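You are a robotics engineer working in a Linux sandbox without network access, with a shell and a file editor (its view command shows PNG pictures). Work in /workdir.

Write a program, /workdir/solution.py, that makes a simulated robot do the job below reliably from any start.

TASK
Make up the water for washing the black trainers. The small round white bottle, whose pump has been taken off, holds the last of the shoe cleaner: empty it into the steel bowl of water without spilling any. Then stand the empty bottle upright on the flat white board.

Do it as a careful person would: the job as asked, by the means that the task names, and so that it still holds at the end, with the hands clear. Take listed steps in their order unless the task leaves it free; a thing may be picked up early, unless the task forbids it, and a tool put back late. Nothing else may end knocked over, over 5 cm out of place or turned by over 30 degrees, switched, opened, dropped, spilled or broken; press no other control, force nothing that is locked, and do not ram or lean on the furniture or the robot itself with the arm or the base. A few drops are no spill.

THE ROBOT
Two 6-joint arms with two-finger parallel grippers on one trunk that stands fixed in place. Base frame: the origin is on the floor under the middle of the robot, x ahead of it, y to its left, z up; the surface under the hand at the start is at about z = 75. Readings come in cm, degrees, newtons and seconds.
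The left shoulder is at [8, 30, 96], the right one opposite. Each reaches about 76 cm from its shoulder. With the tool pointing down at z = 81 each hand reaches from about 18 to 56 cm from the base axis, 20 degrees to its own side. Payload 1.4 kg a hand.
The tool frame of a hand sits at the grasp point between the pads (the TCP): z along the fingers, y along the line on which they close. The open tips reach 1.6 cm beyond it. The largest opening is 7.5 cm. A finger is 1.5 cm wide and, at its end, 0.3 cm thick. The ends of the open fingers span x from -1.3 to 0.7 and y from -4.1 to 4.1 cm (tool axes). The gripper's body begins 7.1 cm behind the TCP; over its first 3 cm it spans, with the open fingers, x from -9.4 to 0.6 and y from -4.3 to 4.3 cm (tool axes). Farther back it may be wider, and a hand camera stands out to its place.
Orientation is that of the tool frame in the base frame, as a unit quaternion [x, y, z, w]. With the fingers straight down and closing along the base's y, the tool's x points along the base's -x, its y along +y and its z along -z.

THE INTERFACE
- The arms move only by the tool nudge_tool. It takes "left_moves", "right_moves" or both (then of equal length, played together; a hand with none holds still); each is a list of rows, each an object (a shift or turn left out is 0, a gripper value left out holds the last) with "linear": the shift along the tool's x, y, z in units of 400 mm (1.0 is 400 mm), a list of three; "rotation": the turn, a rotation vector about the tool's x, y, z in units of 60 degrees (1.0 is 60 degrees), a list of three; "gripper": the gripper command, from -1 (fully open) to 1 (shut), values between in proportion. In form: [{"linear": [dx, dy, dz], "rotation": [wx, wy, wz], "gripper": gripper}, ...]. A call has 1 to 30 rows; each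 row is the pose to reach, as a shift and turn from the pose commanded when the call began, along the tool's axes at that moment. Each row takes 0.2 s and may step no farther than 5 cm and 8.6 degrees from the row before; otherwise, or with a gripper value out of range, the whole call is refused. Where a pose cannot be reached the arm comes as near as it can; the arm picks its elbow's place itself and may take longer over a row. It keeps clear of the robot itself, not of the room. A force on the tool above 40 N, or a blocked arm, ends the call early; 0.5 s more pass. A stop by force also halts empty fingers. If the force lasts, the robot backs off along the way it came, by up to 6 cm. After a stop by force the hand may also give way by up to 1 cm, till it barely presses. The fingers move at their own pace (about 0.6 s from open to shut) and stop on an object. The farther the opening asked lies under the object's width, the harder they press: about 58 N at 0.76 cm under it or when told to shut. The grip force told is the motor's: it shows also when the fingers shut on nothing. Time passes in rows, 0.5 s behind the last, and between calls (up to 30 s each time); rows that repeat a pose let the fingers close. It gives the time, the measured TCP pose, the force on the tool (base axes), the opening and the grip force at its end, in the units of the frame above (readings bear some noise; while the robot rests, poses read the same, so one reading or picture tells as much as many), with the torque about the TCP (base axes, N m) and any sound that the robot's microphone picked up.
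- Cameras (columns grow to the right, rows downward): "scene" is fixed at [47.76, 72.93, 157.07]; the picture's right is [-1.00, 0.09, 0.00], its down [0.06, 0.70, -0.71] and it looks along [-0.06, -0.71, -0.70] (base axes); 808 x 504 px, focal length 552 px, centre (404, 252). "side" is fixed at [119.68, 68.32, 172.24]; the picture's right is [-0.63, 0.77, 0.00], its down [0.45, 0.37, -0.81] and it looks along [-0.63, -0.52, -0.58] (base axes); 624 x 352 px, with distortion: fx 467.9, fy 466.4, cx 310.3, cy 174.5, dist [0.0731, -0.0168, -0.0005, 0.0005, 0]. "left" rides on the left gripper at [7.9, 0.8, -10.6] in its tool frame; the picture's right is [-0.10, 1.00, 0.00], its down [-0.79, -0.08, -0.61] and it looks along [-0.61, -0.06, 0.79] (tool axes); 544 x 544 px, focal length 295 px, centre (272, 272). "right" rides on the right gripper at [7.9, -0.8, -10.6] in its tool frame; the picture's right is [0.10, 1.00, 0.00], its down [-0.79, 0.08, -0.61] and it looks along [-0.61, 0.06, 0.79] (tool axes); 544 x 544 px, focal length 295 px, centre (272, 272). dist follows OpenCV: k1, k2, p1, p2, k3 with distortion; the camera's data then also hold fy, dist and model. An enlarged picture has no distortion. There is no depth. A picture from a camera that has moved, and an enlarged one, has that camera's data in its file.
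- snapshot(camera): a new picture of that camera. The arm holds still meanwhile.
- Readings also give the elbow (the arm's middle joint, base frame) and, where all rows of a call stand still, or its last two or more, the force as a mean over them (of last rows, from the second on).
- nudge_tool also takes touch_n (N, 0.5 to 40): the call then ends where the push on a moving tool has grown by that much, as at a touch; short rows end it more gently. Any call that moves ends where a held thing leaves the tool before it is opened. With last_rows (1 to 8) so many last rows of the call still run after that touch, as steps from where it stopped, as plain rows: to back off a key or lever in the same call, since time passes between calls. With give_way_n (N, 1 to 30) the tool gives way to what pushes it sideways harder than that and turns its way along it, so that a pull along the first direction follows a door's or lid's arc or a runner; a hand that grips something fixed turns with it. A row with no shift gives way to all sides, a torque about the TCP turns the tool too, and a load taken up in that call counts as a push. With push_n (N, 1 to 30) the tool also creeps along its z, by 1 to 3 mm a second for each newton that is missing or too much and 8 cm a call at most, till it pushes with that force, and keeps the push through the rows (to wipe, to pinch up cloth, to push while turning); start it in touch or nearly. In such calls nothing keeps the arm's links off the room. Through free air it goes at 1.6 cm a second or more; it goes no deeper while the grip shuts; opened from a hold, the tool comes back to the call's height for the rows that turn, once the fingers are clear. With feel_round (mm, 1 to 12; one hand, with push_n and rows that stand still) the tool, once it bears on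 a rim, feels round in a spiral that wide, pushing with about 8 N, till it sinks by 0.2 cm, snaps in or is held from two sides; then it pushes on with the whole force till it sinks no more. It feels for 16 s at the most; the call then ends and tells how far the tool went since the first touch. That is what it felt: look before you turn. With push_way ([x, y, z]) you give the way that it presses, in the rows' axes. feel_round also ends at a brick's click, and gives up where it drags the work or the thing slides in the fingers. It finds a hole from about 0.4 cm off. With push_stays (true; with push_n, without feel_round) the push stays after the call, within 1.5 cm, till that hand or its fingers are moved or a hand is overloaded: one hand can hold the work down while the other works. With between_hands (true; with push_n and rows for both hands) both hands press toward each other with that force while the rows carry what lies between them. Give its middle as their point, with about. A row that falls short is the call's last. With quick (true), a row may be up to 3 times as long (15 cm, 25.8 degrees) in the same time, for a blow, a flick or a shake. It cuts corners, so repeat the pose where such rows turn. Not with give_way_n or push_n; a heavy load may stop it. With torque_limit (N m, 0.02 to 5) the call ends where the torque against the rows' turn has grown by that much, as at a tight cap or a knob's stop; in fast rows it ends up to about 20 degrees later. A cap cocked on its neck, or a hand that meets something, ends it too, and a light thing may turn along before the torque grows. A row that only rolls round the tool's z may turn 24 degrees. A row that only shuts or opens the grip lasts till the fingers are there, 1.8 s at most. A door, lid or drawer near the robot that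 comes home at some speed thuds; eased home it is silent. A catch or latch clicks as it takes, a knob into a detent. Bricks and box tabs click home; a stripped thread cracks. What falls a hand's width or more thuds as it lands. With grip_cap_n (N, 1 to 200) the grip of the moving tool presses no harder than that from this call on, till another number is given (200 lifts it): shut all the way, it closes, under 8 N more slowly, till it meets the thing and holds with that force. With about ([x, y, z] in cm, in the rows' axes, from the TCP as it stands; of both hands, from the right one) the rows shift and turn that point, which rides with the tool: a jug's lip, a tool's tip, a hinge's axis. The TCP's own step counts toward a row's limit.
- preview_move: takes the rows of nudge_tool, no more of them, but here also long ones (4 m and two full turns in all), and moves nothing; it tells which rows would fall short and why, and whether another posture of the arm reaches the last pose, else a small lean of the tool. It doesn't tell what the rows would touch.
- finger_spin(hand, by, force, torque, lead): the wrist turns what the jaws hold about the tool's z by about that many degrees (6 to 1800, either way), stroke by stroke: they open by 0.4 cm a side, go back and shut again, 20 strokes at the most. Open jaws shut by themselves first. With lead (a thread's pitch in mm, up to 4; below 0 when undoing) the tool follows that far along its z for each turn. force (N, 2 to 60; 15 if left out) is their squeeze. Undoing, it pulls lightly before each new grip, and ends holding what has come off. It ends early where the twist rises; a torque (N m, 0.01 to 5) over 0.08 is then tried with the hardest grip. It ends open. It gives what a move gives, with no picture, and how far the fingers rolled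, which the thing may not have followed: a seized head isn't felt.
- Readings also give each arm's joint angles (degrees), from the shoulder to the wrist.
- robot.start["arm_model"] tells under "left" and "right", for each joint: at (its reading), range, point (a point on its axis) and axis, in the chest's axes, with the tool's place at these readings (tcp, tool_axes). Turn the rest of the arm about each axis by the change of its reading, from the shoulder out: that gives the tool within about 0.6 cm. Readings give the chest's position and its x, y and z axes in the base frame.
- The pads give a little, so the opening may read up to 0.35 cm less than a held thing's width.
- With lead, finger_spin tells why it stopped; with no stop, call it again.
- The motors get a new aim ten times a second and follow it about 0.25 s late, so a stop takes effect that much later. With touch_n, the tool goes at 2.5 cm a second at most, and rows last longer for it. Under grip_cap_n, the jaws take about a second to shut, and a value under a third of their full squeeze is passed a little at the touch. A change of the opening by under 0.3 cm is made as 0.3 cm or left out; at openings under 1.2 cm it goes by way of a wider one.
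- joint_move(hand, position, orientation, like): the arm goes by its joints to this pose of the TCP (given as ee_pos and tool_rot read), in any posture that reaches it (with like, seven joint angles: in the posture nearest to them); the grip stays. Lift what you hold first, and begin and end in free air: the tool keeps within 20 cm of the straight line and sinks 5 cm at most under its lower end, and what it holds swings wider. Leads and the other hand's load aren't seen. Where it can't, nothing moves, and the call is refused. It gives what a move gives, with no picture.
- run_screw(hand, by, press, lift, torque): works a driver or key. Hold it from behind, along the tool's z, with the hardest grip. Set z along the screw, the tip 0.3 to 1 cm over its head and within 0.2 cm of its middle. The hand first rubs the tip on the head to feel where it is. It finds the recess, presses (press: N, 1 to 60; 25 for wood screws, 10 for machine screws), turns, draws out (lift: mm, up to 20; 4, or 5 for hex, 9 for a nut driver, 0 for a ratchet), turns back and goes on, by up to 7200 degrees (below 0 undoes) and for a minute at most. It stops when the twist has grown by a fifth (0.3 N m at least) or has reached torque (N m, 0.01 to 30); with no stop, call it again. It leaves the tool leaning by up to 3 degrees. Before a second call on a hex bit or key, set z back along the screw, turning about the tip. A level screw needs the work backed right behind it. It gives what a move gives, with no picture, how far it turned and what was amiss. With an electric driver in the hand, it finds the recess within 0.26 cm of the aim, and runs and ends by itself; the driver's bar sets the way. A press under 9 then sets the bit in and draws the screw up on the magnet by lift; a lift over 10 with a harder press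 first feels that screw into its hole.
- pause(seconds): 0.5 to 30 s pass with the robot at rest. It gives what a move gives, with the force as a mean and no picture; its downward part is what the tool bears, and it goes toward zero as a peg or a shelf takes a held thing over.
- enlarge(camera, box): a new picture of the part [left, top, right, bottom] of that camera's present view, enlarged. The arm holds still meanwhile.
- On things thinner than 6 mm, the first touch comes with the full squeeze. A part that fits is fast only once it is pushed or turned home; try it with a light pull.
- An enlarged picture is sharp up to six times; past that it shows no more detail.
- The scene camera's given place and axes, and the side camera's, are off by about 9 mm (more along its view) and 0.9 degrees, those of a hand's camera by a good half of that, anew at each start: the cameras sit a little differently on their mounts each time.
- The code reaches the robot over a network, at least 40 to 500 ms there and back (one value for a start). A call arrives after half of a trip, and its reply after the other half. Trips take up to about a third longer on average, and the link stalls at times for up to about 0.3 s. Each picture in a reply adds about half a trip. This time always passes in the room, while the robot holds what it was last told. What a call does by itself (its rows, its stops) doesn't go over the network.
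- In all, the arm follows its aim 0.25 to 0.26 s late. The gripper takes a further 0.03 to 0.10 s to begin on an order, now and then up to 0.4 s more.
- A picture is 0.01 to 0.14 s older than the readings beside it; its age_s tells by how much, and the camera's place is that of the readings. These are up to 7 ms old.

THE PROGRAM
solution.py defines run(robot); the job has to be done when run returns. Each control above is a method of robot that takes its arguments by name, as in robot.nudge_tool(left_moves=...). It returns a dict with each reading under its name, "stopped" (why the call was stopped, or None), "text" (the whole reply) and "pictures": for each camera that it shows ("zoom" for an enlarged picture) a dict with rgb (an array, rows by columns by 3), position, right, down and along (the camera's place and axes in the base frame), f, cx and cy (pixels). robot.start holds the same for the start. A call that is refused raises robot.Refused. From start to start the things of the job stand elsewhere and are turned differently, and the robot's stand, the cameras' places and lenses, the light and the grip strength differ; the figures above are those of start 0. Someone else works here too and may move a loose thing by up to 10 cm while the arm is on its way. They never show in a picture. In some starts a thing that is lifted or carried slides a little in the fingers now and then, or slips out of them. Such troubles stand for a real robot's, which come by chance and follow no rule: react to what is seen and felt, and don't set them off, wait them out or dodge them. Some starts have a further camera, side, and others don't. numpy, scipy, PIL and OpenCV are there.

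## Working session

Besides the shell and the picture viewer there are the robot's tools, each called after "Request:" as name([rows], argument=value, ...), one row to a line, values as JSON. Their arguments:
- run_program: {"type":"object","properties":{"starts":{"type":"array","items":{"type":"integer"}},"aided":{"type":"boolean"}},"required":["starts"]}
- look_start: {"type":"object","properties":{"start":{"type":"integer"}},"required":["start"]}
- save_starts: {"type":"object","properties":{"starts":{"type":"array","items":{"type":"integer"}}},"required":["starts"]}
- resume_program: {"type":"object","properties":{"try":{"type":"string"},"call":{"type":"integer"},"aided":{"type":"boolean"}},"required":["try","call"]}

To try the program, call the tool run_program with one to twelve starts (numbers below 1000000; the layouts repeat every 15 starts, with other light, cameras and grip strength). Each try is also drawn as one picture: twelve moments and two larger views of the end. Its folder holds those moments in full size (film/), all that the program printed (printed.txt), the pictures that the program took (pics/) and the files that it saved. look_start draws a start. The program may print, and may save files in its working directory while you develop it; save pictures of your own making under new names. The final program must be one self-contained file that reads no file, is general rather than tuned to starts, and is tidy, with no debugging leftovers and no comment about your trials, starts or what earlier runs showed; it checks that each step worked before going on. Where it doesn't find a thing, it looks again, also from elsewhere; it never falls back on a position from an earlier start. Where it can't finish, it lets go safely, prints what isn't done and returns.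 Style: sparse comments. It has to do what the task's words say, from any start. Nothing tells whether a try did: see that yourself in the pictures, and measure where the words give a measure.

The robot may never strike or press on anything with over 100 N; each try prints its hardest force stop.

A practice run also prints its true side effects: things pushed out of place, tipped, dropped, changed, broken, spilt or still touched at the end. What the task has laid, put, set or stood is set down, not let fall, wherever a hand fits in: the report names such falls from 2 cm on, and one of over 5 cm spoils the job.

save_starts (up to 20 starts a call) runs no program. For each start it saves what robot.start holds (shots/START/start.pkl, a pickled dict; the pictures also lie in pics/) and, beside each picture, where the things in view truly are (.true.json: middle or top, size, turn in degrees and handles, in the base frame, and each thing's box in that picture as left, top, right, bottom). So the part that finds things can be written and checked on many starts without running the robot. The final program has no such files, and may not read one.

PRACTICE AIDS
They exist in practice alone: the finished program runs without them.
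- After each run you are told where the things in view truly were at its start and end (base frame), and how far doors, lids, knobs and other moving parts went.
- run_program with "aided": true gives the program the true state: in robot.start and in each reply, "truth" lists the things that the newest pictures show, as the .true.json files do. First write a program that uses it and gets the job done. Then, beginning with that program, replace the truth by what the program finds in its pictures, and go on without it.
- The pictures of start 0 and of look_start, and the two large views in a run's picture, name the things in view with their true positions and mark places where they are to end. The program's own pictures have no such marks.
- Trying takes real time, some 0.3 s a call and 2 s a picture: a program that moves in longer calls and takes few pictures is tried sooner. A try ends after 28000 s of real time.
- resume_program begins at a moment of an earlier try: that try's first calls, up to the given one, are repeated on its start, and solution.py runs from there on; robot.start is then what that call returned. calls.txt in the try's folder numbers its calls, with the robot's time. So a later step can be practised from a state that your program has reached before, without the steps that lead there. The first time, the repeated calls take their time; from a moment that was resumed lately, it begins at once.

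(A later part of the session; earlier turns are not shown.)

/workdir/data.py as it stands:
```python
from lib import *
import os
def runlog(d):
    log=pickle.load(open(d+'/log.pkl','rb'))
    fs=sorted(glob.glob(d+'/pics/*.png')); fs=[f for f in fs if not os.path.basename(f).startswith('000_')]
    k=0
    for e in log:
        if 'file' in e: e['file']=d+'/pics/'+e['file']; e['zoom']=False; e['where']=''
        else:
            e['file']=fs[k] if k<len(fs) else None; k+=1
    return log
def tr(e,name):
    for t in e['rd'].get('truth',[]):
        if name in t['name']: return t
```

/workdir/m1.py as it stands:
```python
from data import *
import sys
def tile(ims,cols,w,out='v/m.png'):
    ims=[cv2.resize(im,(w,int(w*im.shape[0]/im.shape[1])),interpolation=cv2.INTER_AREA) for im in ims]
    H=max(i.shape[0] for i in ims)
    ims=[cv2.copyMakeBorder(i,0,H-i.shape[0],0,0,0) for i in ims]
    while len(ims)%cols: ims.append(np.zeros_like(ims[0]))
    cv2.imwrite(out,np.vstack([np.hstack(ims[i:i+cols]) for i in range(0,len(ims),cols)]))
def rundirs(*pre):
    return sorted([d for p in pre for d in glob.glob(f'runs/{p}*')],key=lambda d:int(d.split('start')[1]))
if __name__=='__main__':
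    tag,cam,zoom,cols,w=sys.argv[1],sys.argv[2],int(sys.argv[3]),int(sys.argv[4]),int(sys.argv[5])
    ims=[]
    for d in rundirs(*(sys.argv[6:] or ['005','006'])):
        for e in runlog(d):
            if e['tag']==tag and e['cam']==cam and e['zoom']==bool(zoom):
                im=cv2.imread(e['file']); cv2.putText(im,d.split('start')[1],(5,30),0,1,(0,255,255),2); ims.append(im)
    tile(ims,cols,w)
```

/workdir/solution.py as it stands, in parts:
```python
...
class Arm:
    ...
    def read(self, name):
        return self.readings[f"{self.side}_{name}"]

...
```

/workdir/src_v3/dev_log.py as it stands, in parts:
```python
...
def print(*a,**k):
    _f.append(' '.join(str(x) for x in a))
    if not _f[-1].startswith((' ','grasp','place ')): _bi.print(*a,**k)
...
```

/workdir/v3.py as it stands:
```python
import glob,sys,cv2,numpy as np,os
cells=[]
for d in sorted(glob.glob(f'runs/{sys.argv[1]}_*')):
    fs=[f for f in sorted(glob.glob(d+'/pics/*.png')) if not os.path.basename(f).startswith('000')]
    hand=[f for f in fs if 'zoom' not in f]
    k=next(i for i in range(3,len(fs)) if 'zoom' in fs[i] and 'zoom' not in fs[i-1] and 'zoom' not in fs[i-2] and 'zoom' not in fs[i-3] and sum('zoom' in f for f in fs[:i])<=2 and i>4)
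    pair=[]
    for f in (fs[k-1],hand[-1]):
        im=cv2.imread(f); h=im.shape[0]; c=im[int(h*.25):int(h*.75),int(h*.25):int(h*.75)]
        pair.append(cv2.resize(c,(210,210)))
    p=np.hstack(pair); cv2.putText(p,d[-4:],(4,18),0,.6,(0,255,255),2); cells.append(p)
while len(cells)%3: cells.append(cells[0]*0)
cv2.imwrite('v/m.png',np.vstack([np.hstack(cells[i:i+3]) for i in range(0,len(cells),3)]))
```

View /workdir/v/m.png

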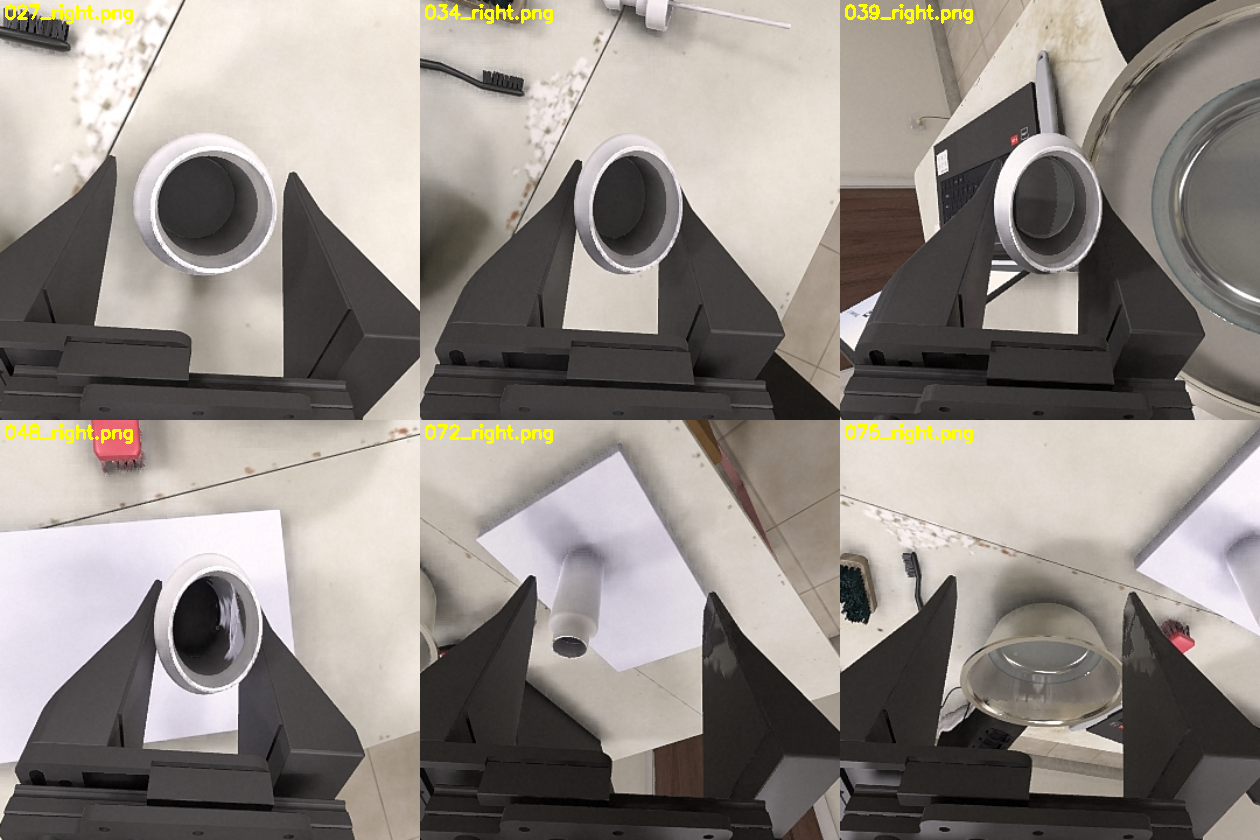

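Request:
run_program(starts=[5012,5013,5014,123456,234567,345678,456789,567890,678901,890123])

```text
start 5012: the program ran to its end; ended at 107 s after 47 calls; force stops 0; side effects: none; picture: runs/019_start5012/film.png
truly, at the start (base frame, cm): foam cleaner bottle middle [35.4, -28.6, 81.2], turned 142.0 degrees; steel bowl middle [68.7, -4.4, 79.8], turned 90.0 degrees; white shelf board middle [44.8, 9.0, 76.1], turned -87.0 degrees; pump collar middle [48.1, -38.0, 78.4], turned 142.0 degrees; foam cleaner pump middle [56.2, -36.8, 76.3], slid to -0.0 (shut 0.0, open 1.3); stiff nylon shoe brush middle [67.5, -30.8, 76.8], turned 99.0 degrees; horsehair shoe brush middle [67.1, -37.6, 77.2], turned 99.0 degrees; narrow detail brush middle [68.2, -22.7, 75.5], turned 107.0 degrees; red sole brush middle [67.6, 10.9, 77.0], turned 78.0 degrees; laptop lid middle [72.8, 36.8, 86.6], turned to 111.0 degrees (shut 0.0, open 111.0); tongue of the black left trainer middle [69.8, -48.1, 83.8], turned to -0.0 degrees (shut 0.0, open 50.0); black left trainer middle [69.6, -47.9, 81.1], turned 98.0 degrees; long-handled scouring brush middle [83.2, 13.8, 76.7], turned 83.0 degrees
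truly, at the end (base frame, cm): foam cleaner bottle middle [48.4, 7.8, 83.4], turned -148.0 degrees; steel bowl middle [68.7, -4.4, 79.8], turned 90.0 degrees; white shelf board middle [44.8, 9.0, 76.1], turned -87.0 degrees
truly, parts that move: foam cleaner pump slides from 0 (shut) to 13 (open) mm: -0 at the start, -0 to -0 on the way, -0 at the end; laptop lid turns from 0 (shut) to 111 (open) degrees: 111 at the start, 111 to 111 on the way, 111 at the end; tongue of the black left trainer turns from 0 (shut) to 50 (open) degrees: -0 at the start, -0 to -0 on the way, -0 at the end; tongue of the black right trainer turns from 0 (shut) to 50 (open) degrees: -0 at the start, -0 to -0 on the way, -0 at the end; laptop ctrl key slides from 0 (shut) to 2 (open) mm: -0 at the start, -0 to -0 on the way, -0 at the end; laptop fn key slides from 0 (shut) to 2 (open) mm: -0 at the start, -0 to -0 on the way, -0 at the end; laptop menu key slides from 0 (shut) to 2 (open) mm: -0 at the start, -0 to -0 on the way, -0 at the end; laptop alt key slides from 0 (shut) to 2 (open) mm: -0 at the start, -0 to -0 on the way, -0 at the end
Done: the cleaner is in the bowl and the bottle stands on the board.

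start 5013: the program ran to its end; ended at 130 s after 54 calls; force stops 0; side effects: none; picture: runs/019_start5013/film.png
truly, at the start (base frame, cm): foam cleaner bottle middle [39.6, -20.2, 81.2], turned 58.0 degrees; steel bowl middle [68.7, -4.4, 79.8], turned 90.0 degrees; white shelf board middle [39.2, 5.5, 76.1], turned -2.0 degrees; pump collar middle [48.1, -38.0, 78.4], turned 142.0 degrees; foam cleaner pump middle [56.2, -36.8, 76.3], slid to -0.0 (shut 0.0, open 1.3); stiff nylon shoe brush middle [67.5, -30.8, 76.8], turned 99.0 degrees; horsehair shoe brush middle [67.1, -37.6, 77.2], turned 99.0 degrees; narrow detail brush middle [68.2, -22.7, 75.5], turned 107.0 degrees; red sole brush middle [67.6, 10.9, 77.0], turned 78.0 degrees; laptop lid middle [72.8, 36.8, 86.6], turned to 111.0 degrees (shut 0.0, open 111.0); tongue of the black left trainer middle [69.8, -48.1, 83.8], turned to -0.0 degrees (shut 0.0, open 50.0); black left trainer middle [69.6, -47.9, 81.1], turned 98.0 degrees; laptop grave key middle [78.4, 21.5, 76.5], slid to -0.0 (shut 0.0, open 0.2); laptop one key middle [78.9, 23.4, 76.5], slid to -0.0 (shut 0.0, open 0.2); laptop two key middle [79.4, 25.2, 76.5], slid to -0.0 (shut 0.0, open 0.2); long-handled scouring brush middle [83.2, 13.8, 76.7], turned 83.0 degrees
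truly, at the end (base frame, cm): foam cleaner bottle middle [40.4, 3.6, 83.4], turned 97.0 degrees; steel bowl middle [68.7, -4.4, 79.8], turned 90.0 degrees; white shelf board middle [39.2, 5.5, 76.1], turned -2.0 degrees; pump collar middle [48.1, -38.0, 78.4], turned 142.0 degrees
truly, parts that move: foam cleaner pump slides from 0 (shut) to 13 (open) mm: -0 at the start, -0 to -0 on the way, -0 at the end; laptop lid turns from 0 (shut) to 111 (open) degrees: 111 at the start, 111 to 111 on the way, 111 at the end; tongue of the black left trainer turns from 0 (shut) to 50 (open) degrees: -0 at the start, -0 to -0 on the way, -0 at the end; laptop grave key slides from 0 (shut) to 2 (open) mm: -0 at the start, -0 to -0 on the way, -0 at the end; laptop one key slides from 0 (shut) to 2 (open) mm: -0 at the start, -0 to -0 on the way, -0 at the end; laptop two key slides from 0 (shut) to 2 (open) mm: -0 at the start, -0 to -0 on the way, -0 at the end; tongue of the black right trainer turns from 0 (shut) to 50 (open) degrees: -0 at the start, -0 to -0 on the way, -0 at the end; laptop tab key slides from 0 (shut) to 2 (open) mm: -0 at the start, -0 to -0 on the way, -0 at the end
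Done: the cleaner is in the bowl and the bottle stands on the board.

start 5014: the program ran to its end; ended at 102 s after 47 calls; force stops 0; side effects: none; picture: runs/019_start5014/film.png
truly, at the start (base frame, cm): foam cleaner bottle middle [28.7, -10.2, 81.2], turned 156.0 degrees; steel bowl middle [63.7, 0.6, 79.8], turned 90.0 degrees; white shelf board middle [32.7, 13.3, 76.1], turned 179.0 degrees; pump collar middle [43.1, -33.0, 78.4], turned 142.0 degrees; foam cleaner pump middle [51.2, -31.8, 76.3], slid to -0.0 (shut 0.0, open 1.3); horsehair shoe brush middle [62.1, -32.6, 77.2], turned 99.0 degrees; stiff nylon shoe brush middle [62.5, -25.8, 76.8], turned 99.0 degrees; red sole brush middle [62.6, 15.9, 77.0], turned 78.0 degrees; tongue of the black left trainer middle [64.8, -43.1, 83.8], turned to -0.0 degrees (shut 0.0, open 50.0); narrow detail brush middle [63.2, -17.7, 75.5], turned 107.0 degrees; laptop lid middle [67.8, 41.8, 86.6], turned to 111.0 degrees (shut 0.0, open 111.0); black left trainer middle [64.6, -42.9, 81.1], turned 98.0 degrees; laptop esc key middle [71.9, 27.0, 76.5], slid to -0.0 (shut 0.0, open 0.2); laptop f one key middle [72.4, 28.8, 76.5], slid to -0.0 (shut 0.0, open 0.2); laptop f three key middle [73.4, 32.4, 76.5], slid to -0.0 (shut 0.0, open 0.2); long-handled scouring brush middle [78.2, 18.8, 76.7], turned 83.0 degrees
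truly, at the end (base frame, cm): foam cleaner bottle middle [33.1, 14.3, 83.4], turned 178.0 degrees; steel bowl middle [63.7, 0.6, 79.8], turned 90.0 degrees; white shelf board middle [32.7, 13.3, 76.1], turned 179.0 degrees; pump collar middle [43.1, -33.0, 78.4], turned 142.0 degrees
truly, parts that move: foam cleaner pump slides from 0 (shut) to 13 (open) mm: -0 at the start, -0 to -0 on the way, -0 at the end; tongue of the black left trainer turns from 0 (shut) to 50 (open) degrees: -0 at the start, -0 to -0 on the way, -0 at the end; laptop lid turns from 0 (shut) to 111 (open) degrees: 111 at the start, 111 to 111 on the way, 111 at the end; laptop esc key slides from 0 (shut) to 2 (open) mm: -0 at the start, -0 to -0 on the way, -0 at the end; laptop f one key slides from 0 (shut) to 2 (open) mm: -0 at the start, -0 to -0 on the way, -0 at the end; laptop f three key slides from 0 (shut) to 2 (open) mm: -0 at the start, -0 to -0 on the way, -0 at the end; laptop grave key slides from 0 (shut) to 2 (open) mm: -0 at the start, -0 to -0 on the way, -0 at the end; laptop one key slides from 0 (shut) to 2 (open) mm: -0 at the start, -0 to -0 on the way, -0 at the end
Done: the cleaner is in the bowl and the bottle stands on the board.

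start 123456: the program ran to its end; ended at 132 s after 52 calls; force stops 0; side effects: none; picture: runs/019_start123456/film.png
truly, at the start (base frame, cm): foam cleaner bottle middle [47.8, -19.2, 81.2], turned -165.0 degrees; steel bowl middle [68.7, -9.4, 79.8], turned 90.0 degrees; white shelf board middle [40.3, 3.5, 76.1], turned -103.0 degrees; pump collar middle [48.1, -43.0, 78.4], turned 142.0 degrees; foam cleaner pump middle [56.2, -41.8, 76.3], slid to -0.0 (shut 0.0, open 1.3); narrow detail brush middle [68.2, -27.7, 75.5], turned 107.0 degrees; stiff nylon shoe brush middle [67.5, -35.8, 76.8], turned 99.0 degrees; horsehair shoe brush middle [67.1, -42.6, 77.2], turned 99.0 degrees; laptop lid middle [72.8, 31.8, 86.6], turned to 111.0 degrees (shut 0.0, open 111.0); red sole brush middle [67.6, 5.9, 77.0], turned 78.0 degrees; tongue of the black left trainer middle [69.8, -53.1, 83.8], turned to -0.0 degrees (shut 0.0, open 50.0); black left trainer middle [69.6, -52.9, 81.1], turned 98.0 degrees; laptop f one key middle [77.4, 18.8, 76.5], slid to -0.0 (shut 0.0, open 0.2); laptop f two key middle [77.9, 20.6, 76.5], slid to -0.0 (shut 0.0, open 0.2); laptop one key middle [78.9, 18.4, 76.5], slid to -0.0 (shut 0.0, open 0.2); laptop two key middle [79.4, 20.2, 76.5], slid to -0.0 (shut 0.0, open 0.2)
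truly, at the end (base frame, cm): foam cleaner bottle middle [42.0, 5.7, 83.4], turned -128.0 degrees; steel bowl middle [68.7, -9.4, 79.8], turned 90.0 degrees; white shelf board middle [40.3, 3.5, 76.1], turned -103.0 degrees
truly, parts that move: foam cleaner pump slides from 0 (shut) to 13 (open) mm: -0 at the start, -0 to -0 on the way, -0 at the end; laptop lid turns from 0 (shut) to 111 (open) degrees: 111 at the start, 111 to 111 on the way, 111 at the end; tongue of the black left trainer turns from 0 (shut) to 50 (open) degrees: -0 at the start, -0 to -0 on the way, -0 at the end; laptop f one key slides from 0 (shut) to 2 (open) mm: -0 at the start, -0 to -0 on the way, -0 at the end; laptop f two key slides from 0 (shut) to 2 (open) mm: -0 at the start, -0 to -0 on the way, -0 at the end; laptop one key slides from 0 (shut) to 2 (open) mm: -0 at the start, -0 to -0 on the way, -0 at the end; laptop two key slides from 0 (shut) to 2 (open) mm: -0 at the start, -0 to -0 on the way, -0 at the end; laptop grave key slides from 0 (shut) to 2 (open) mm: -0 at the start, -0 to -0 on the way, -0 at the end
Done: the cleaner is in the bowl and the bottle stands on the board.

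start 234567: the program ran to its end; ended at 126 s after 57 calls; force stops 0; side effects: none; picture: runs/019_start234567/film.png
truly, at the start (base frame, cm): foam cleaner bottle middle [32.5, -19.6, 81.2], turned 81.0 degrees; steel bowl middle [68.7, -4.4, 79.8], turned 90.0 degrees; white shelf board middle [41.1, 23.9, 76.1], turned -103.0 degrees; pump collar middle [48.1, -38.0, 78.4], turned 142.0 degrees; foam cleaner pump middle [56.2, -36.8, 76.3], slid to -0.0 (shut 0.0, open 1.3); stiff nylon shoe brush middle [67.5, -30.8, 76.8], turned 99.0 degrees; horsehair shoe brush middle [67.1, -37.6, 77.2], turned 99.0 degrees; narrow detail brush middle [68.2, -22.7, 75.5], turned 107.0 degrees; red sole brush middle [67.6, 10.9, 77.0], turned 78.0 degrees; laptop lid middle [72.8, 36.8, 86.6], turned to 111.0 degrees (shut 0.0, open 111.0); tongue of the black left trainer middle [69.8, -48.1, 83.8], turned to -0.0 degrees (shut 0.0, open 50.0); black left trainer middle [69.6, -47.9, 81.1], turned 98.0 degrees; laptop esc key middle [76.9, 22.0, 76.5], slid to -0.0 (shut 0.0, open 0.2); laptop f one key middle [77.4, 23.8, 76.5], slid to -0.0 (shut 0.0, open 0.2); laptop f two key middle [77.9, 25.6, 76.5], slid to -0.0 (shut 0.0, open 0.2); laptop f three key middle [78.4, 27.4, 76.5], slid to -0.0 (shut 0.0, open 0.2)
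truly, at the end (base frame, cm): foam cleaner bottle middle [41.4, 24.1, 83.4], turned 99.0 degrees; steel bowl middle [68.7, -4.4, 79.8], turned 90.0 degrees; white shelf board middle [41.1, 23.9, 76.1], turned -103.0 degrees
truly, parts that move: foam cleaner pump slides from 0 (shut) to 13 (open) mm: -0 at the start, -0 to -0 on the way, -0 at the end; laptop lid turns from 0 (shut) to 111 (open) degrees: 111 at the start, 111 to 111 on the way, 111 at the end; tongue of the black left trainer turns from 0 (shut) to 50 (open) degrees: -0 at the start, -0 to -0 on the way, -0 at the end; laptop esc key slides from 0 (shut) to 2 (open) mm: -0 at the start, -0 to -0 on the way, -0 at the end; laptop f one key slides from 0 (shut) to 2 (open) mm: -0 at the start, -0 to -0 on the way, -0 at the end; laptop f two key slides from 0 (shut) to 2 (open) mm: -0 at the start, -0 to -0 on the way, -0 at the end; laptop f three key slides from 0 (shut) to 2 (open) mm: -0 at the start, -0 to -0 on the way, -0 at the end; laptop f four key slides from 0 (shut) to 2 (open) mm: -0 at the start, -0 to -0 on the way, -0 at the end
Done: the cleaner is in the bowl and the bottle stands on the board.

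start 345678: the program ran to its end; ended at 107 s after 50 calls; force stops 0; side effects: none; picture: runs/019_start345678/film.png
truly, at the start (base frame, cm): foam cleaner bottle middle [39.6, -20.2, 81.2], turned 58.0 degrees; steel bowl middle [68.7, -4.4, 79.8], turned 90.0 degrees; white shelf board middle [39.2, 5.5, 76.1], turned -2.0 degrees; pump collar middle [48.1, -38.0, 78.4], turned 142.0 degrees; foam cleaner pump middle [56.2, -36.8, 76.3], slid to -0.0 (shut 0.0, open 1.3); stiff nylon shoe brush middle [67.5, -30.8, 76.8], turned 99.0 degrees; horsehair shoe brush middle [67.1, -37.6, 77.2], turned 99.0 degrees; narrow detail brush middle [68.2, -22.7, 75.5], turned 107.0 degrees; red sole brush middle [67.6, 10.9, 77.0], turned 78.0 degrees; laptop lid middle [72.8, 36.8, 86.6], turned to 111.0 degrees (shut 0.0, open 111.0); tongue of the black left trainer middle [69.8, -48.1, 83.8], turned to -0.0 degrees (shut 0.0, open 50.0); black left trainer middle [69.6, -47.9, 81.1], turned 98.0 degrees; laptop esc key middle [76.9, 22.0, 76.5], slid to -0.0 (shut 0.0, open 0.2); laptop f one key middle [77.4, 23.8, 76.5], slid to -0.0 (shut 0.0, open 0.2); laptop f two key middle [77.9, 25.6, 76.5], slid to -0.0 (shut 0.0, open 0.2); laptop f three key middle [78.4, 27.4, 76.5], slid to -0.0 (shut 0.0, open 0.2)
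truly, at the end (base frame, cm): foam cleaner bottle middle [40.2, 5.0, 83.4], turned 101.0 degrees; steel bowl middle [68.7, -4.4, 79.8], turned 90.0 degrees; white shelf board middle [39.2, 5.5, 76.1], turned -2.0 degrees; pump collar middle [48.1, -38.0, 78.4], turned 142.0 degrees
truly, parts that move: foam cleaner pump slides from 0 (shut) to 13 (open) mm: -0 at the start, -0 to -0 on the way, -0 at the end; laptop lid turns from 0 (shut) to 111 (open) degrees: 111 at the start, 111 to 111 on the way, 111 at the end; tongue of the black left trainer turns from 0 (shut) to 50 (open) degrees: -0 at the start, -0 to -0 on the way, -0 at the end; laptop esc key slides from 0 (shut) to 2 (open) mm: -0 at the start, -0 to -0 on the way, -0 at the end; laptop f one key slides from 0 (shut) to 2 (open) mm: -0 at the start, -0 to -0 on the way, -0 at the end; laptop f two key slides from 0 (shut) to 2 (open) mm: -0 at the start, -0 to -0 on the way, -0 at the end; laptop f three key slides from 0 (shut) to 2 (open) mm: -0 at the start, -0 to -0 on the way, -0 at the end; laptop f four key slides from 0 (shut) to 2 (open) mm: -0 at the start, -0 to -0 on the way, -0 at the end
Done: the cleaner is in the bowl and the bottle stands on the board.

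start 456789: the program ran to its end; ended at 191 s after 81 calls; force stops 0; side effects: none; picture: runs/019_start456789/film.png
truly, at the start (base frame, cm): foam cleaner bottle middle [53.0, -17.1, 81.2], turned 39.0 degrees; steel bowl middle [68.7, 0.6, 79.8], turned 90.0 degrees; white shelf board middle [38.4, 29.6, 76.1], turned -79.0 degrees; pump collar middle [48.1, -33.0, 78.4], turned 142.0 degrees; foam cleaner pump middle [56.2, -31.8, 76.3], slid to -0.0 (shut 0.0, open 1.3); horsehair shoe brush middle [67.1, -32.6, 77.2], turned 99.0 degrees; red sole brush middle [67.6, 15.9, 77.0], turned 78.0 degrees; stiff nylon shoe brush middle [67.5, -25.8, 76.8], turned 99.0 degrees; narrow detail brush middle [68.2, -17.7, 75.5], turned 107.0 degrees; tongue of the black left trainer middle [69.8, -43.1, 83.8], turned to -0.0 degrees (shut 0.0, open 50.0); laptop lid middle [72.8, 41.8, 86.6], turned to 111.0 degrees (shut 0.0, open 111.0); black left trainer middle [69.6, -42.9, 81.1], turned 98.0 degrees; long-handled scouring brush middle [83.2, 18.8, 76.7], turned 83.0 degrees; laptop two key middle [79.4, 30.2, 76.5], slid to -0.0 (shut 0.0, open 0.2); laptop tab key middle [80.4, 26.5, 76.5], slid to -0.0 (shut 0.0, open 0.2); laptop five key middle [80.9, 35.6, 76.5], slid to -0.0 (shut 0.0, open 0.2)
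truly, at the end (base frame, cm): foam cleaner bottle middle [39.8, 29.1, 83.4], turned 77.0 degrees; steel bowl middle [68.7, 0.6, 79.8], turned 90.0 degrees; white shelf board middle [38.4, 29.6, 76.1], turned -79.0 degrees
truly, parts that move: foam cleaner pump slides from 0 (shut) to 13 (open) mm: -0 at the start, -0 to -0 on the way, -0 at the end; tongue of the black left trainer turns from 0 (shut) to 50 (open) degrees: -0 at the start, -0 to -0 on the way, -0 at the end; laptop lid turns from 0 (shut) to 111 (open) degrees: 111 at the start, 111 to 111 on the way, 111 at the end; laptop two key slides from 0 (shut) to 2 (open) mm: -0 at the start, -0 to -0 on the way, -0 at the end; laptop tab key slides from 0 (shut) to 2 (open) mm: -0 at the start, -0 to -0 on the way, -0 at the end; laptop five key slides from 0 (shut) to 2 (open) mm: -0 at the start, -0 to -0 on the way, -0 at the end; tongue of the black right trainer turns from 0 (shut) to 50 (open) degrees: -0 at the start, -0 to -0 on the way, -0 at the end; laptop esc key slides from 0 (shut) to 2 (open) mm: -0 at the start, -0 to -0 on the way, -0 at the end
Done: the cleaner is in the bowl and the bottle stands on the board.

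start 567890: the program ran to its end; ended at 118 s after 55 calls; force stops 0; side effects: none; picture: runs/019_start567890/film.png
truly, at the start (base frame, cm): foam cleaner bottle middle [48.1, -26.7, 81.2], turned -15.0 degrees; steel bowl middle [68.7, -4.4, 79.8], turned 90.0 degrees; white shelf board middle [38.3, 4.7, 76.1], turned 70.0 degrees; pump collar middle [48.1, -38.0, 78.4], turned 142.0 degrees; foam cleaner pump middle [56.2, -36.8, 76.3], slid to -0.0 (shut 0.0, open 1.3); stiff nylon shoe brush middle [67.5, -30.8, 76.8], turned 99.0 degrees; horsehair shoe brush middle [67.1, -37.6, 77.2], turned 99.0 degrees; narrow detail brush middle [68.2, -22.7, 75.5], turned 107.0 degrees; red sole brush middle [67.6, 10.9, 77.0], turned 78.0 degrees; laptop lid middle [72.8, 36.8, 86.6], turned to 111.0 degrees (shut 0.0, open 111.0); tongue of the black left trainer middle [69.8, -48.1, 83.8], turned to -0.0 degrees (shut 0.0, open 50.0); black left trainer middle [69.6, -47.9, 81.1], turned 98.0 degrees; long-handled scouring brush middle [83.2, 13.8, 76.7], turned 83.0 degrees; laptop tab key middle [80.4, 21.5, 76.5], slid to -0.0 (shut 0.0, open 0.2); laptop q key middle [81.0, 23.7, 76.5], slid to -0.0 (shut 0.0, open 0.2); laptop w key middle [81.5, 25.6, 76.5], slid to -0.0 (shut 0.0, open 0.2)
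truly, at the end (base frame, cm): foam cleaner bottle middle [40.2, 5.9, 83.4], turned 22.0 degrees; steel bowl middle [68.7, -4.4, 79.8], turned 90.0 degrees; white shelf board middle [38.3, 4.7, 76.1], turned 70.0 degrees
truly, parts that move: foam cleaner pump slides from 0 (shut) to 13 (open) mm: -0 at the start, -0 to -0 on the way, -0 at the end; laptop lid turns from 0 (shut) to 111 (open) degrees: 111 at the start, 111 to 111 on the way, 111 at the end; tongue of the black left trainer turns from 0 (shut) to 50 (open) degrees: -0 at the start, -0 to -0 on the way, -0 at the end; laptop tab key slides from 0 (shut) to 2 (open) mm: -0 at the start, -0 to -0 on the way, -0 at the end; laptop q key slides from 0 (shut) to 2 (open) mm: -0 at the start, -0 to -0 on the way, -0 at the end; laptop w key slides from 0 (shut) to 2 (open) mm: -0 at the start, -0 to -0 on the way, -0 at the end; tongue of the black right trainer turns from 0 (shut) to 50 (open) degrees: -0 at the start, -0 to -0 on the way, -0 at the end; laptop caps key slides from 0 (shut) to 2 (open) mm: -0 at the start, -0 to -0 on the way, -0 at the end
Done: the cleaner is in the bowl and the bottle stands on the board.

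start 678901: the program ran to its end; ended at 119 s after 60 calls; force stops 0; side effects: none; picture: runs/019_start678901/film.png
truly, at the start (base frame, cm): foam cleaner bottle middle [44.7, -31.1, 81.2], turned 9.0 degrees; steel bowl middle [68.7, -4.4, 79.8], turned 90.0 degrees; white shelf board middle [39.4, 3.1, 76.1], turned 68.0 degrees; pump collar middle [48.0, -34.0, 78.4], turned -107.0 degrees; foam cleaner pump middle [56.3, -34.9, 76.7], slid to -0.0 (shut 0.0, open 1.3); stiff nylon shoe brush middle [67.5, -30.8, 76.8], turned 99.0 degrees; horsehair shoe brush middle [67.1, -37.6, 77.2], turned 99.0 degrees; narrow detail brush middle [68.2, -22.7, 75.5], turned 107.0 degrees; red sole brush middle [67.6, 10.9, 77.0], turned 78.0 degrees; laptop lid middle [72.8, 36.8, 86.6], turned to 111.0 degrees (shut 0.0, open 111.0); tongue of the black left trainer middle [69.8, -48.1, 83.8], turned to -0.0 degrees (shut 0.0, open 50.0); black left trainer middle [69.6, -47.9, 81.1], turned 98.0 degrees; laptop esc key middle [76.9, 22.0, 76.5], slid to -0.0 (shut 0.0, open 0.2); laptop f one key middle [77.4, 23.8, 76.5], slid to -0.0 (shut 0.0, open 0.2); laptop f two key middle [77.9, 25.6, 76.5], slid to -0.0 (shut 0.0, open 0.2); laptop f three key middle [78.4, 27.4, 76.5], slid to -0.0 (shut 0.0, open 0.2)
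truly, at the end (base frame, cm): foam cleaner bottle middle [39.4, 2.7, 83.4], turned 68.0 degrees; steel bowl middle [68.7, -4.4, 79.8], turned 90.0 degrees; white shelf board middle [39.4, 3.1, 76.1], turned 68.0 degrees
truly, parts that move: foam cleaner pump slides from 0 (shut) to 13 (open) mm: -0 at the start, -0 to -0 on the way, -0 at the end; laptop lid turns from 0 (shut) to 111 (open) degrees: 111 at the start, 111 to 111 on the way, 111 at the end; tongue of the black left trainer turns from 0 (shut) to 50 (open) degrees: -0 at the start, -0 to -0 on the way, -0 at the end; laptop esc key slides from 0 (shut) to 2 (open) mm: -0 at the start, -0 to -0 on the way, -0 at the end; laptop f one key slides from 0 (shut) to 2 (open) mm: -0 at the start, -0 to -0 on the way, -0 at the end; laptop f two key slides from 0 (shut) to 2 (open) mm: -0 at the start, -0 to -0 on the way, -0 at the end; laptop f three key slides from 0 (shut) to 2 (open) mm: -0 at the start, -0 to -0 on the way, -0 at the end; laptop f four key slides from 0 (shut) to 2 (open) mm: -0 at the start, -0 to -0 on the way, -0 at the end
Done: the cleaner is in the bowl and the bottle stands on the board.

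start 890123: the program ran to its end; ended at 105 s after 49 calls; force stops 0; side effects: none; picture: runs/019_start890123/film.png
truly, at the start (base frame, cm): foam cleaner bottle middle [49.4, -21.4, 81.2], turned 84.0 degrees; steel bowl middle [73.7, -4.4, 79.8], turned 90.0 degrees; white shelf board middle [48.2, 7.1, 76.1], turned 91.0 degrees; pump collar middle [53.1, -38.0, 78.4], turned 142.0 degrees; foam cleaner pump middle [61.2, -36.8, 76.3], slid to -0.0 (shut 0.0, open 1.3); stiff nylon shoe brush middle [72.5, -30.8, 76.8], turned 99.0 degrees; horsehair shoe brush middle [72.1, -37.6, 77.2], turned 99.0 degrees; narrow detail brush middle [73.2, -22.7, 75.5], turned 107.0 degrees; red sole brush middle [72.6, 10.9, 77.0], turned 78.0 degrees; laptop lid middle [77.8, 36.8, 86.6], turned to 111.0 degrees (shut 0.0, open 111.0); tongue of the black left trainer middle [74.8, -48.1, 83.8], turned to -0.0 degrees (shut 0.0, open 50.0); black left trainer middle [74.6, -47.9, 81.1], turned 98.0 degrees
truly, at the end (base frame, cm): foam cleaner bottle middle [47.1, 7.0, 83.4], turned 133.0 degrees; steel bowl middle [73.7, -4.4, 79.8], turned 90.0 degrees; white shelf board middle [48.2, 7.1, 76.1], turned 91.0 degrees
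truly, parts that move: foam cleaner pump slides from 0 (shut) to 13 (open) mm: -0 at the start, -0 to -0 on the way, -0 at the end; laptop lid turns from 0 (shut) to 111 (open) degrees: 111 at the start, 111 to 111 on the way, 111 at the end; tongue of the black left trainer turns from 0 (shut) to 50 (open) degrees: -0 at the start, -0 to -0 on the way, -0 at the end; tongue of the black right trainer turns from 0 (shut) to 50 (open) degrees: -0 at the start, -0 to -0 on the way, -0 at the end; laptop esc key slides from 0 (shut) to 2 (open) mm: -0 at the start, -0 to -0 on the way, -0 at the end; laptop grave key slides from 0 (shut) to 2 (open) mm: -0 at the start, -0 to -0 on the way, -0 at the end; laptop tab key slides from 0 (shut) to 2 (open) mm: -0 at the start, -0 to -0 on the way, -0 at the end; laptop caps key slides from 0 (shut) to 2 (open) mm: -0 at the start, -0 to -0 on the way, -0 at the end
Done: the cleaner is in the bowl and the bottle stands on the board.
```

```bash
cd /workdir && python v3.py 019 && cmp solution.py solution_final_v3.py && cmp solution.py runs/019_start5012/solution.py && echo same; python - <<'E'
import glob,os
from bench import *
# how far the bottle moved in the fingers between the first and last in-hand pictures
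for d in sorted(glob.glob('runs/018_*')+glob.glob('runs/019_*')):
    print(os.path.basename(d), open(d+'/printed.txt').read().strip().replace('\n',' | ')[:60], end='; ')
E
```

```text
same
018_start5000 Done: the cleaner is in the bowl and the bottle stands on th; 018_start5001 Done: the cleaner is in the bowl and the bottle stands on th; 018_start5002 Done: the cleaner is in the bowl and the bottle stands on th; 018_start5003 Done: the cleaner is in the bowl and the bottle stands on th; 018_start5004 Done: the cleaner is in the bowl and the bottle stands on th; 018_start5005 Done: the cleaner is in the bowl and the bottle stands on th; 018_start5006 Done: the cleaner is in the bowl and the bottle stands on th; 018_start5007 Done: the cleaner is in the bowl and the bottle stands on th; 018_start5008 Done: the cleaner is in the bowl and the bottle stands on th; 018_start5009 Done: the cleaner is in the bowl and the bottle stands on th; 018_start5010 Done: the cleaner is in the bowl and the bottle stands on th; 018_start5011 Done: the cleaner is in the bowl and the bottle stands on th; 019_start123456 Done: the cleaner is in the bowl and the bottle stands on th; 019_start234567 Done: the cleaner is in the bowl and the bottle stands on th; 019_start345678 Done: the cleaner is in the bowl and the bottle stands on th; 019_start456789 Done: the cleaner is in the bowl and the bottle stands on th; 019_start5012 Done: the cleaner is in the bowl and the bottle stands on th; 019_start5013 Done: the cleaner is in the bowl and the bottle stands on th; 019_start5014 Done: the cleaner is in the bowl and the bottle stands on th; 019_start567890 Done: the cleaner is in the bowl and the bottle stands on th; 019_start678901 Done: the cleaner is in the bowl and the bottle stands on th; 019_start890123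 Done: the cleaner is in the bowl and the bottle stands on th; 
```

View /workdir/v/m.png

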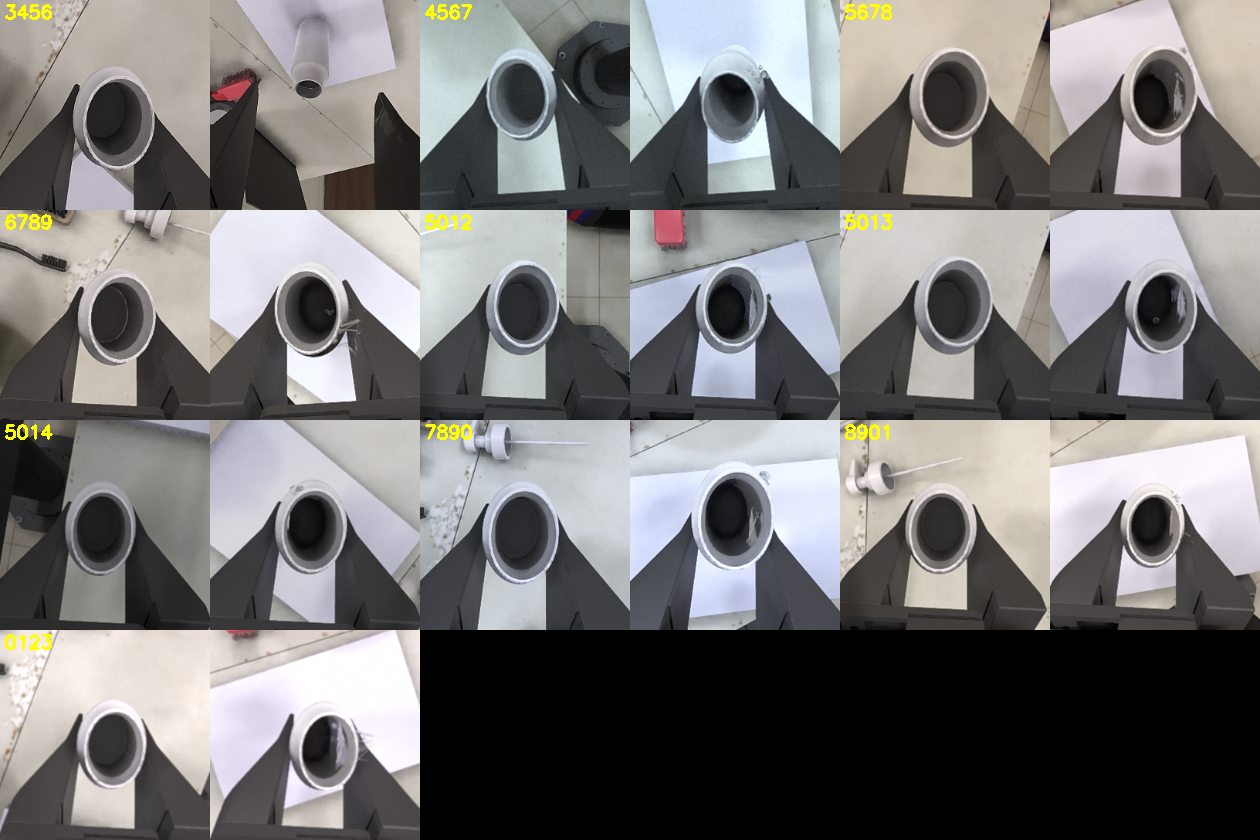

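View /workdir/runs/019_start456789/film.png

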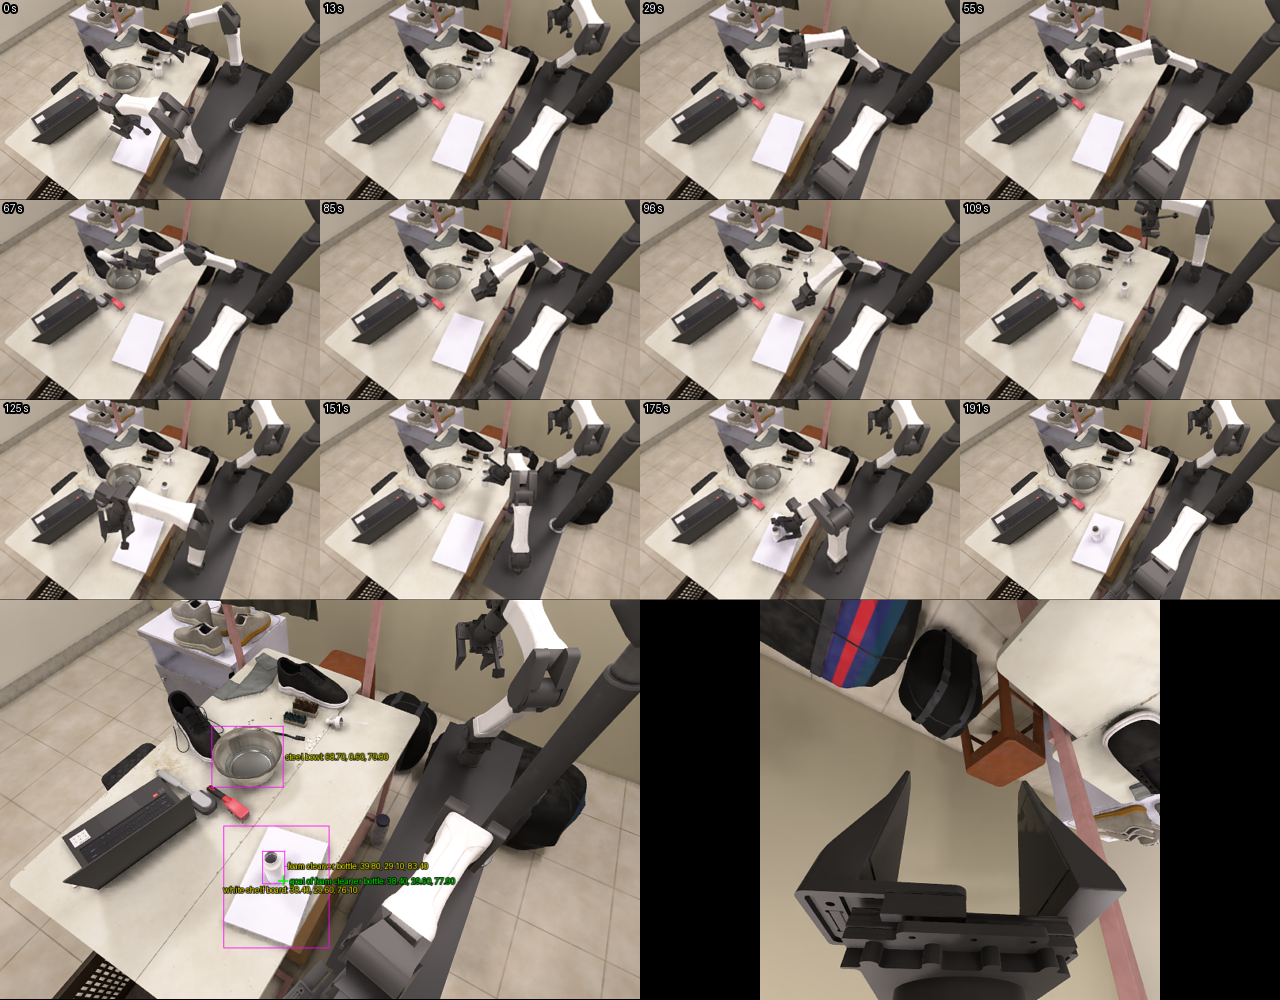

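```bash
cd /workdir && python - <<'E'
import glob,cv2,numpy as np,os
fs=sorted(glob.glob('/workdir/runs/019_start123456/pics/*right.png'))
ims=[]
for f in fs[-4:]:
    im=cv2.imread(f); im=cv2.resize(im[130:410,132:412],(300,300)); cv2.putText(im,os.path.basename(f),(4,18),0,.6,(0,255,255),2); ims.append(im)
cv2.imwrite('/workdir/v/m.png',np.hstack(ims))
E
```

```text
(no output)
```

View /workdir/v/m.png

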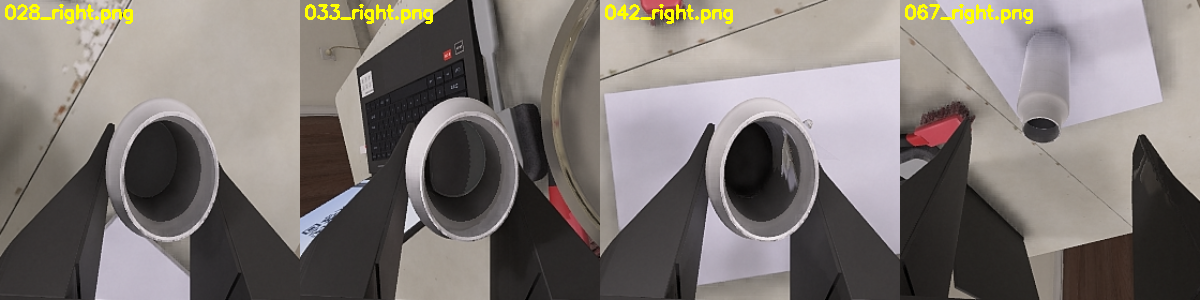

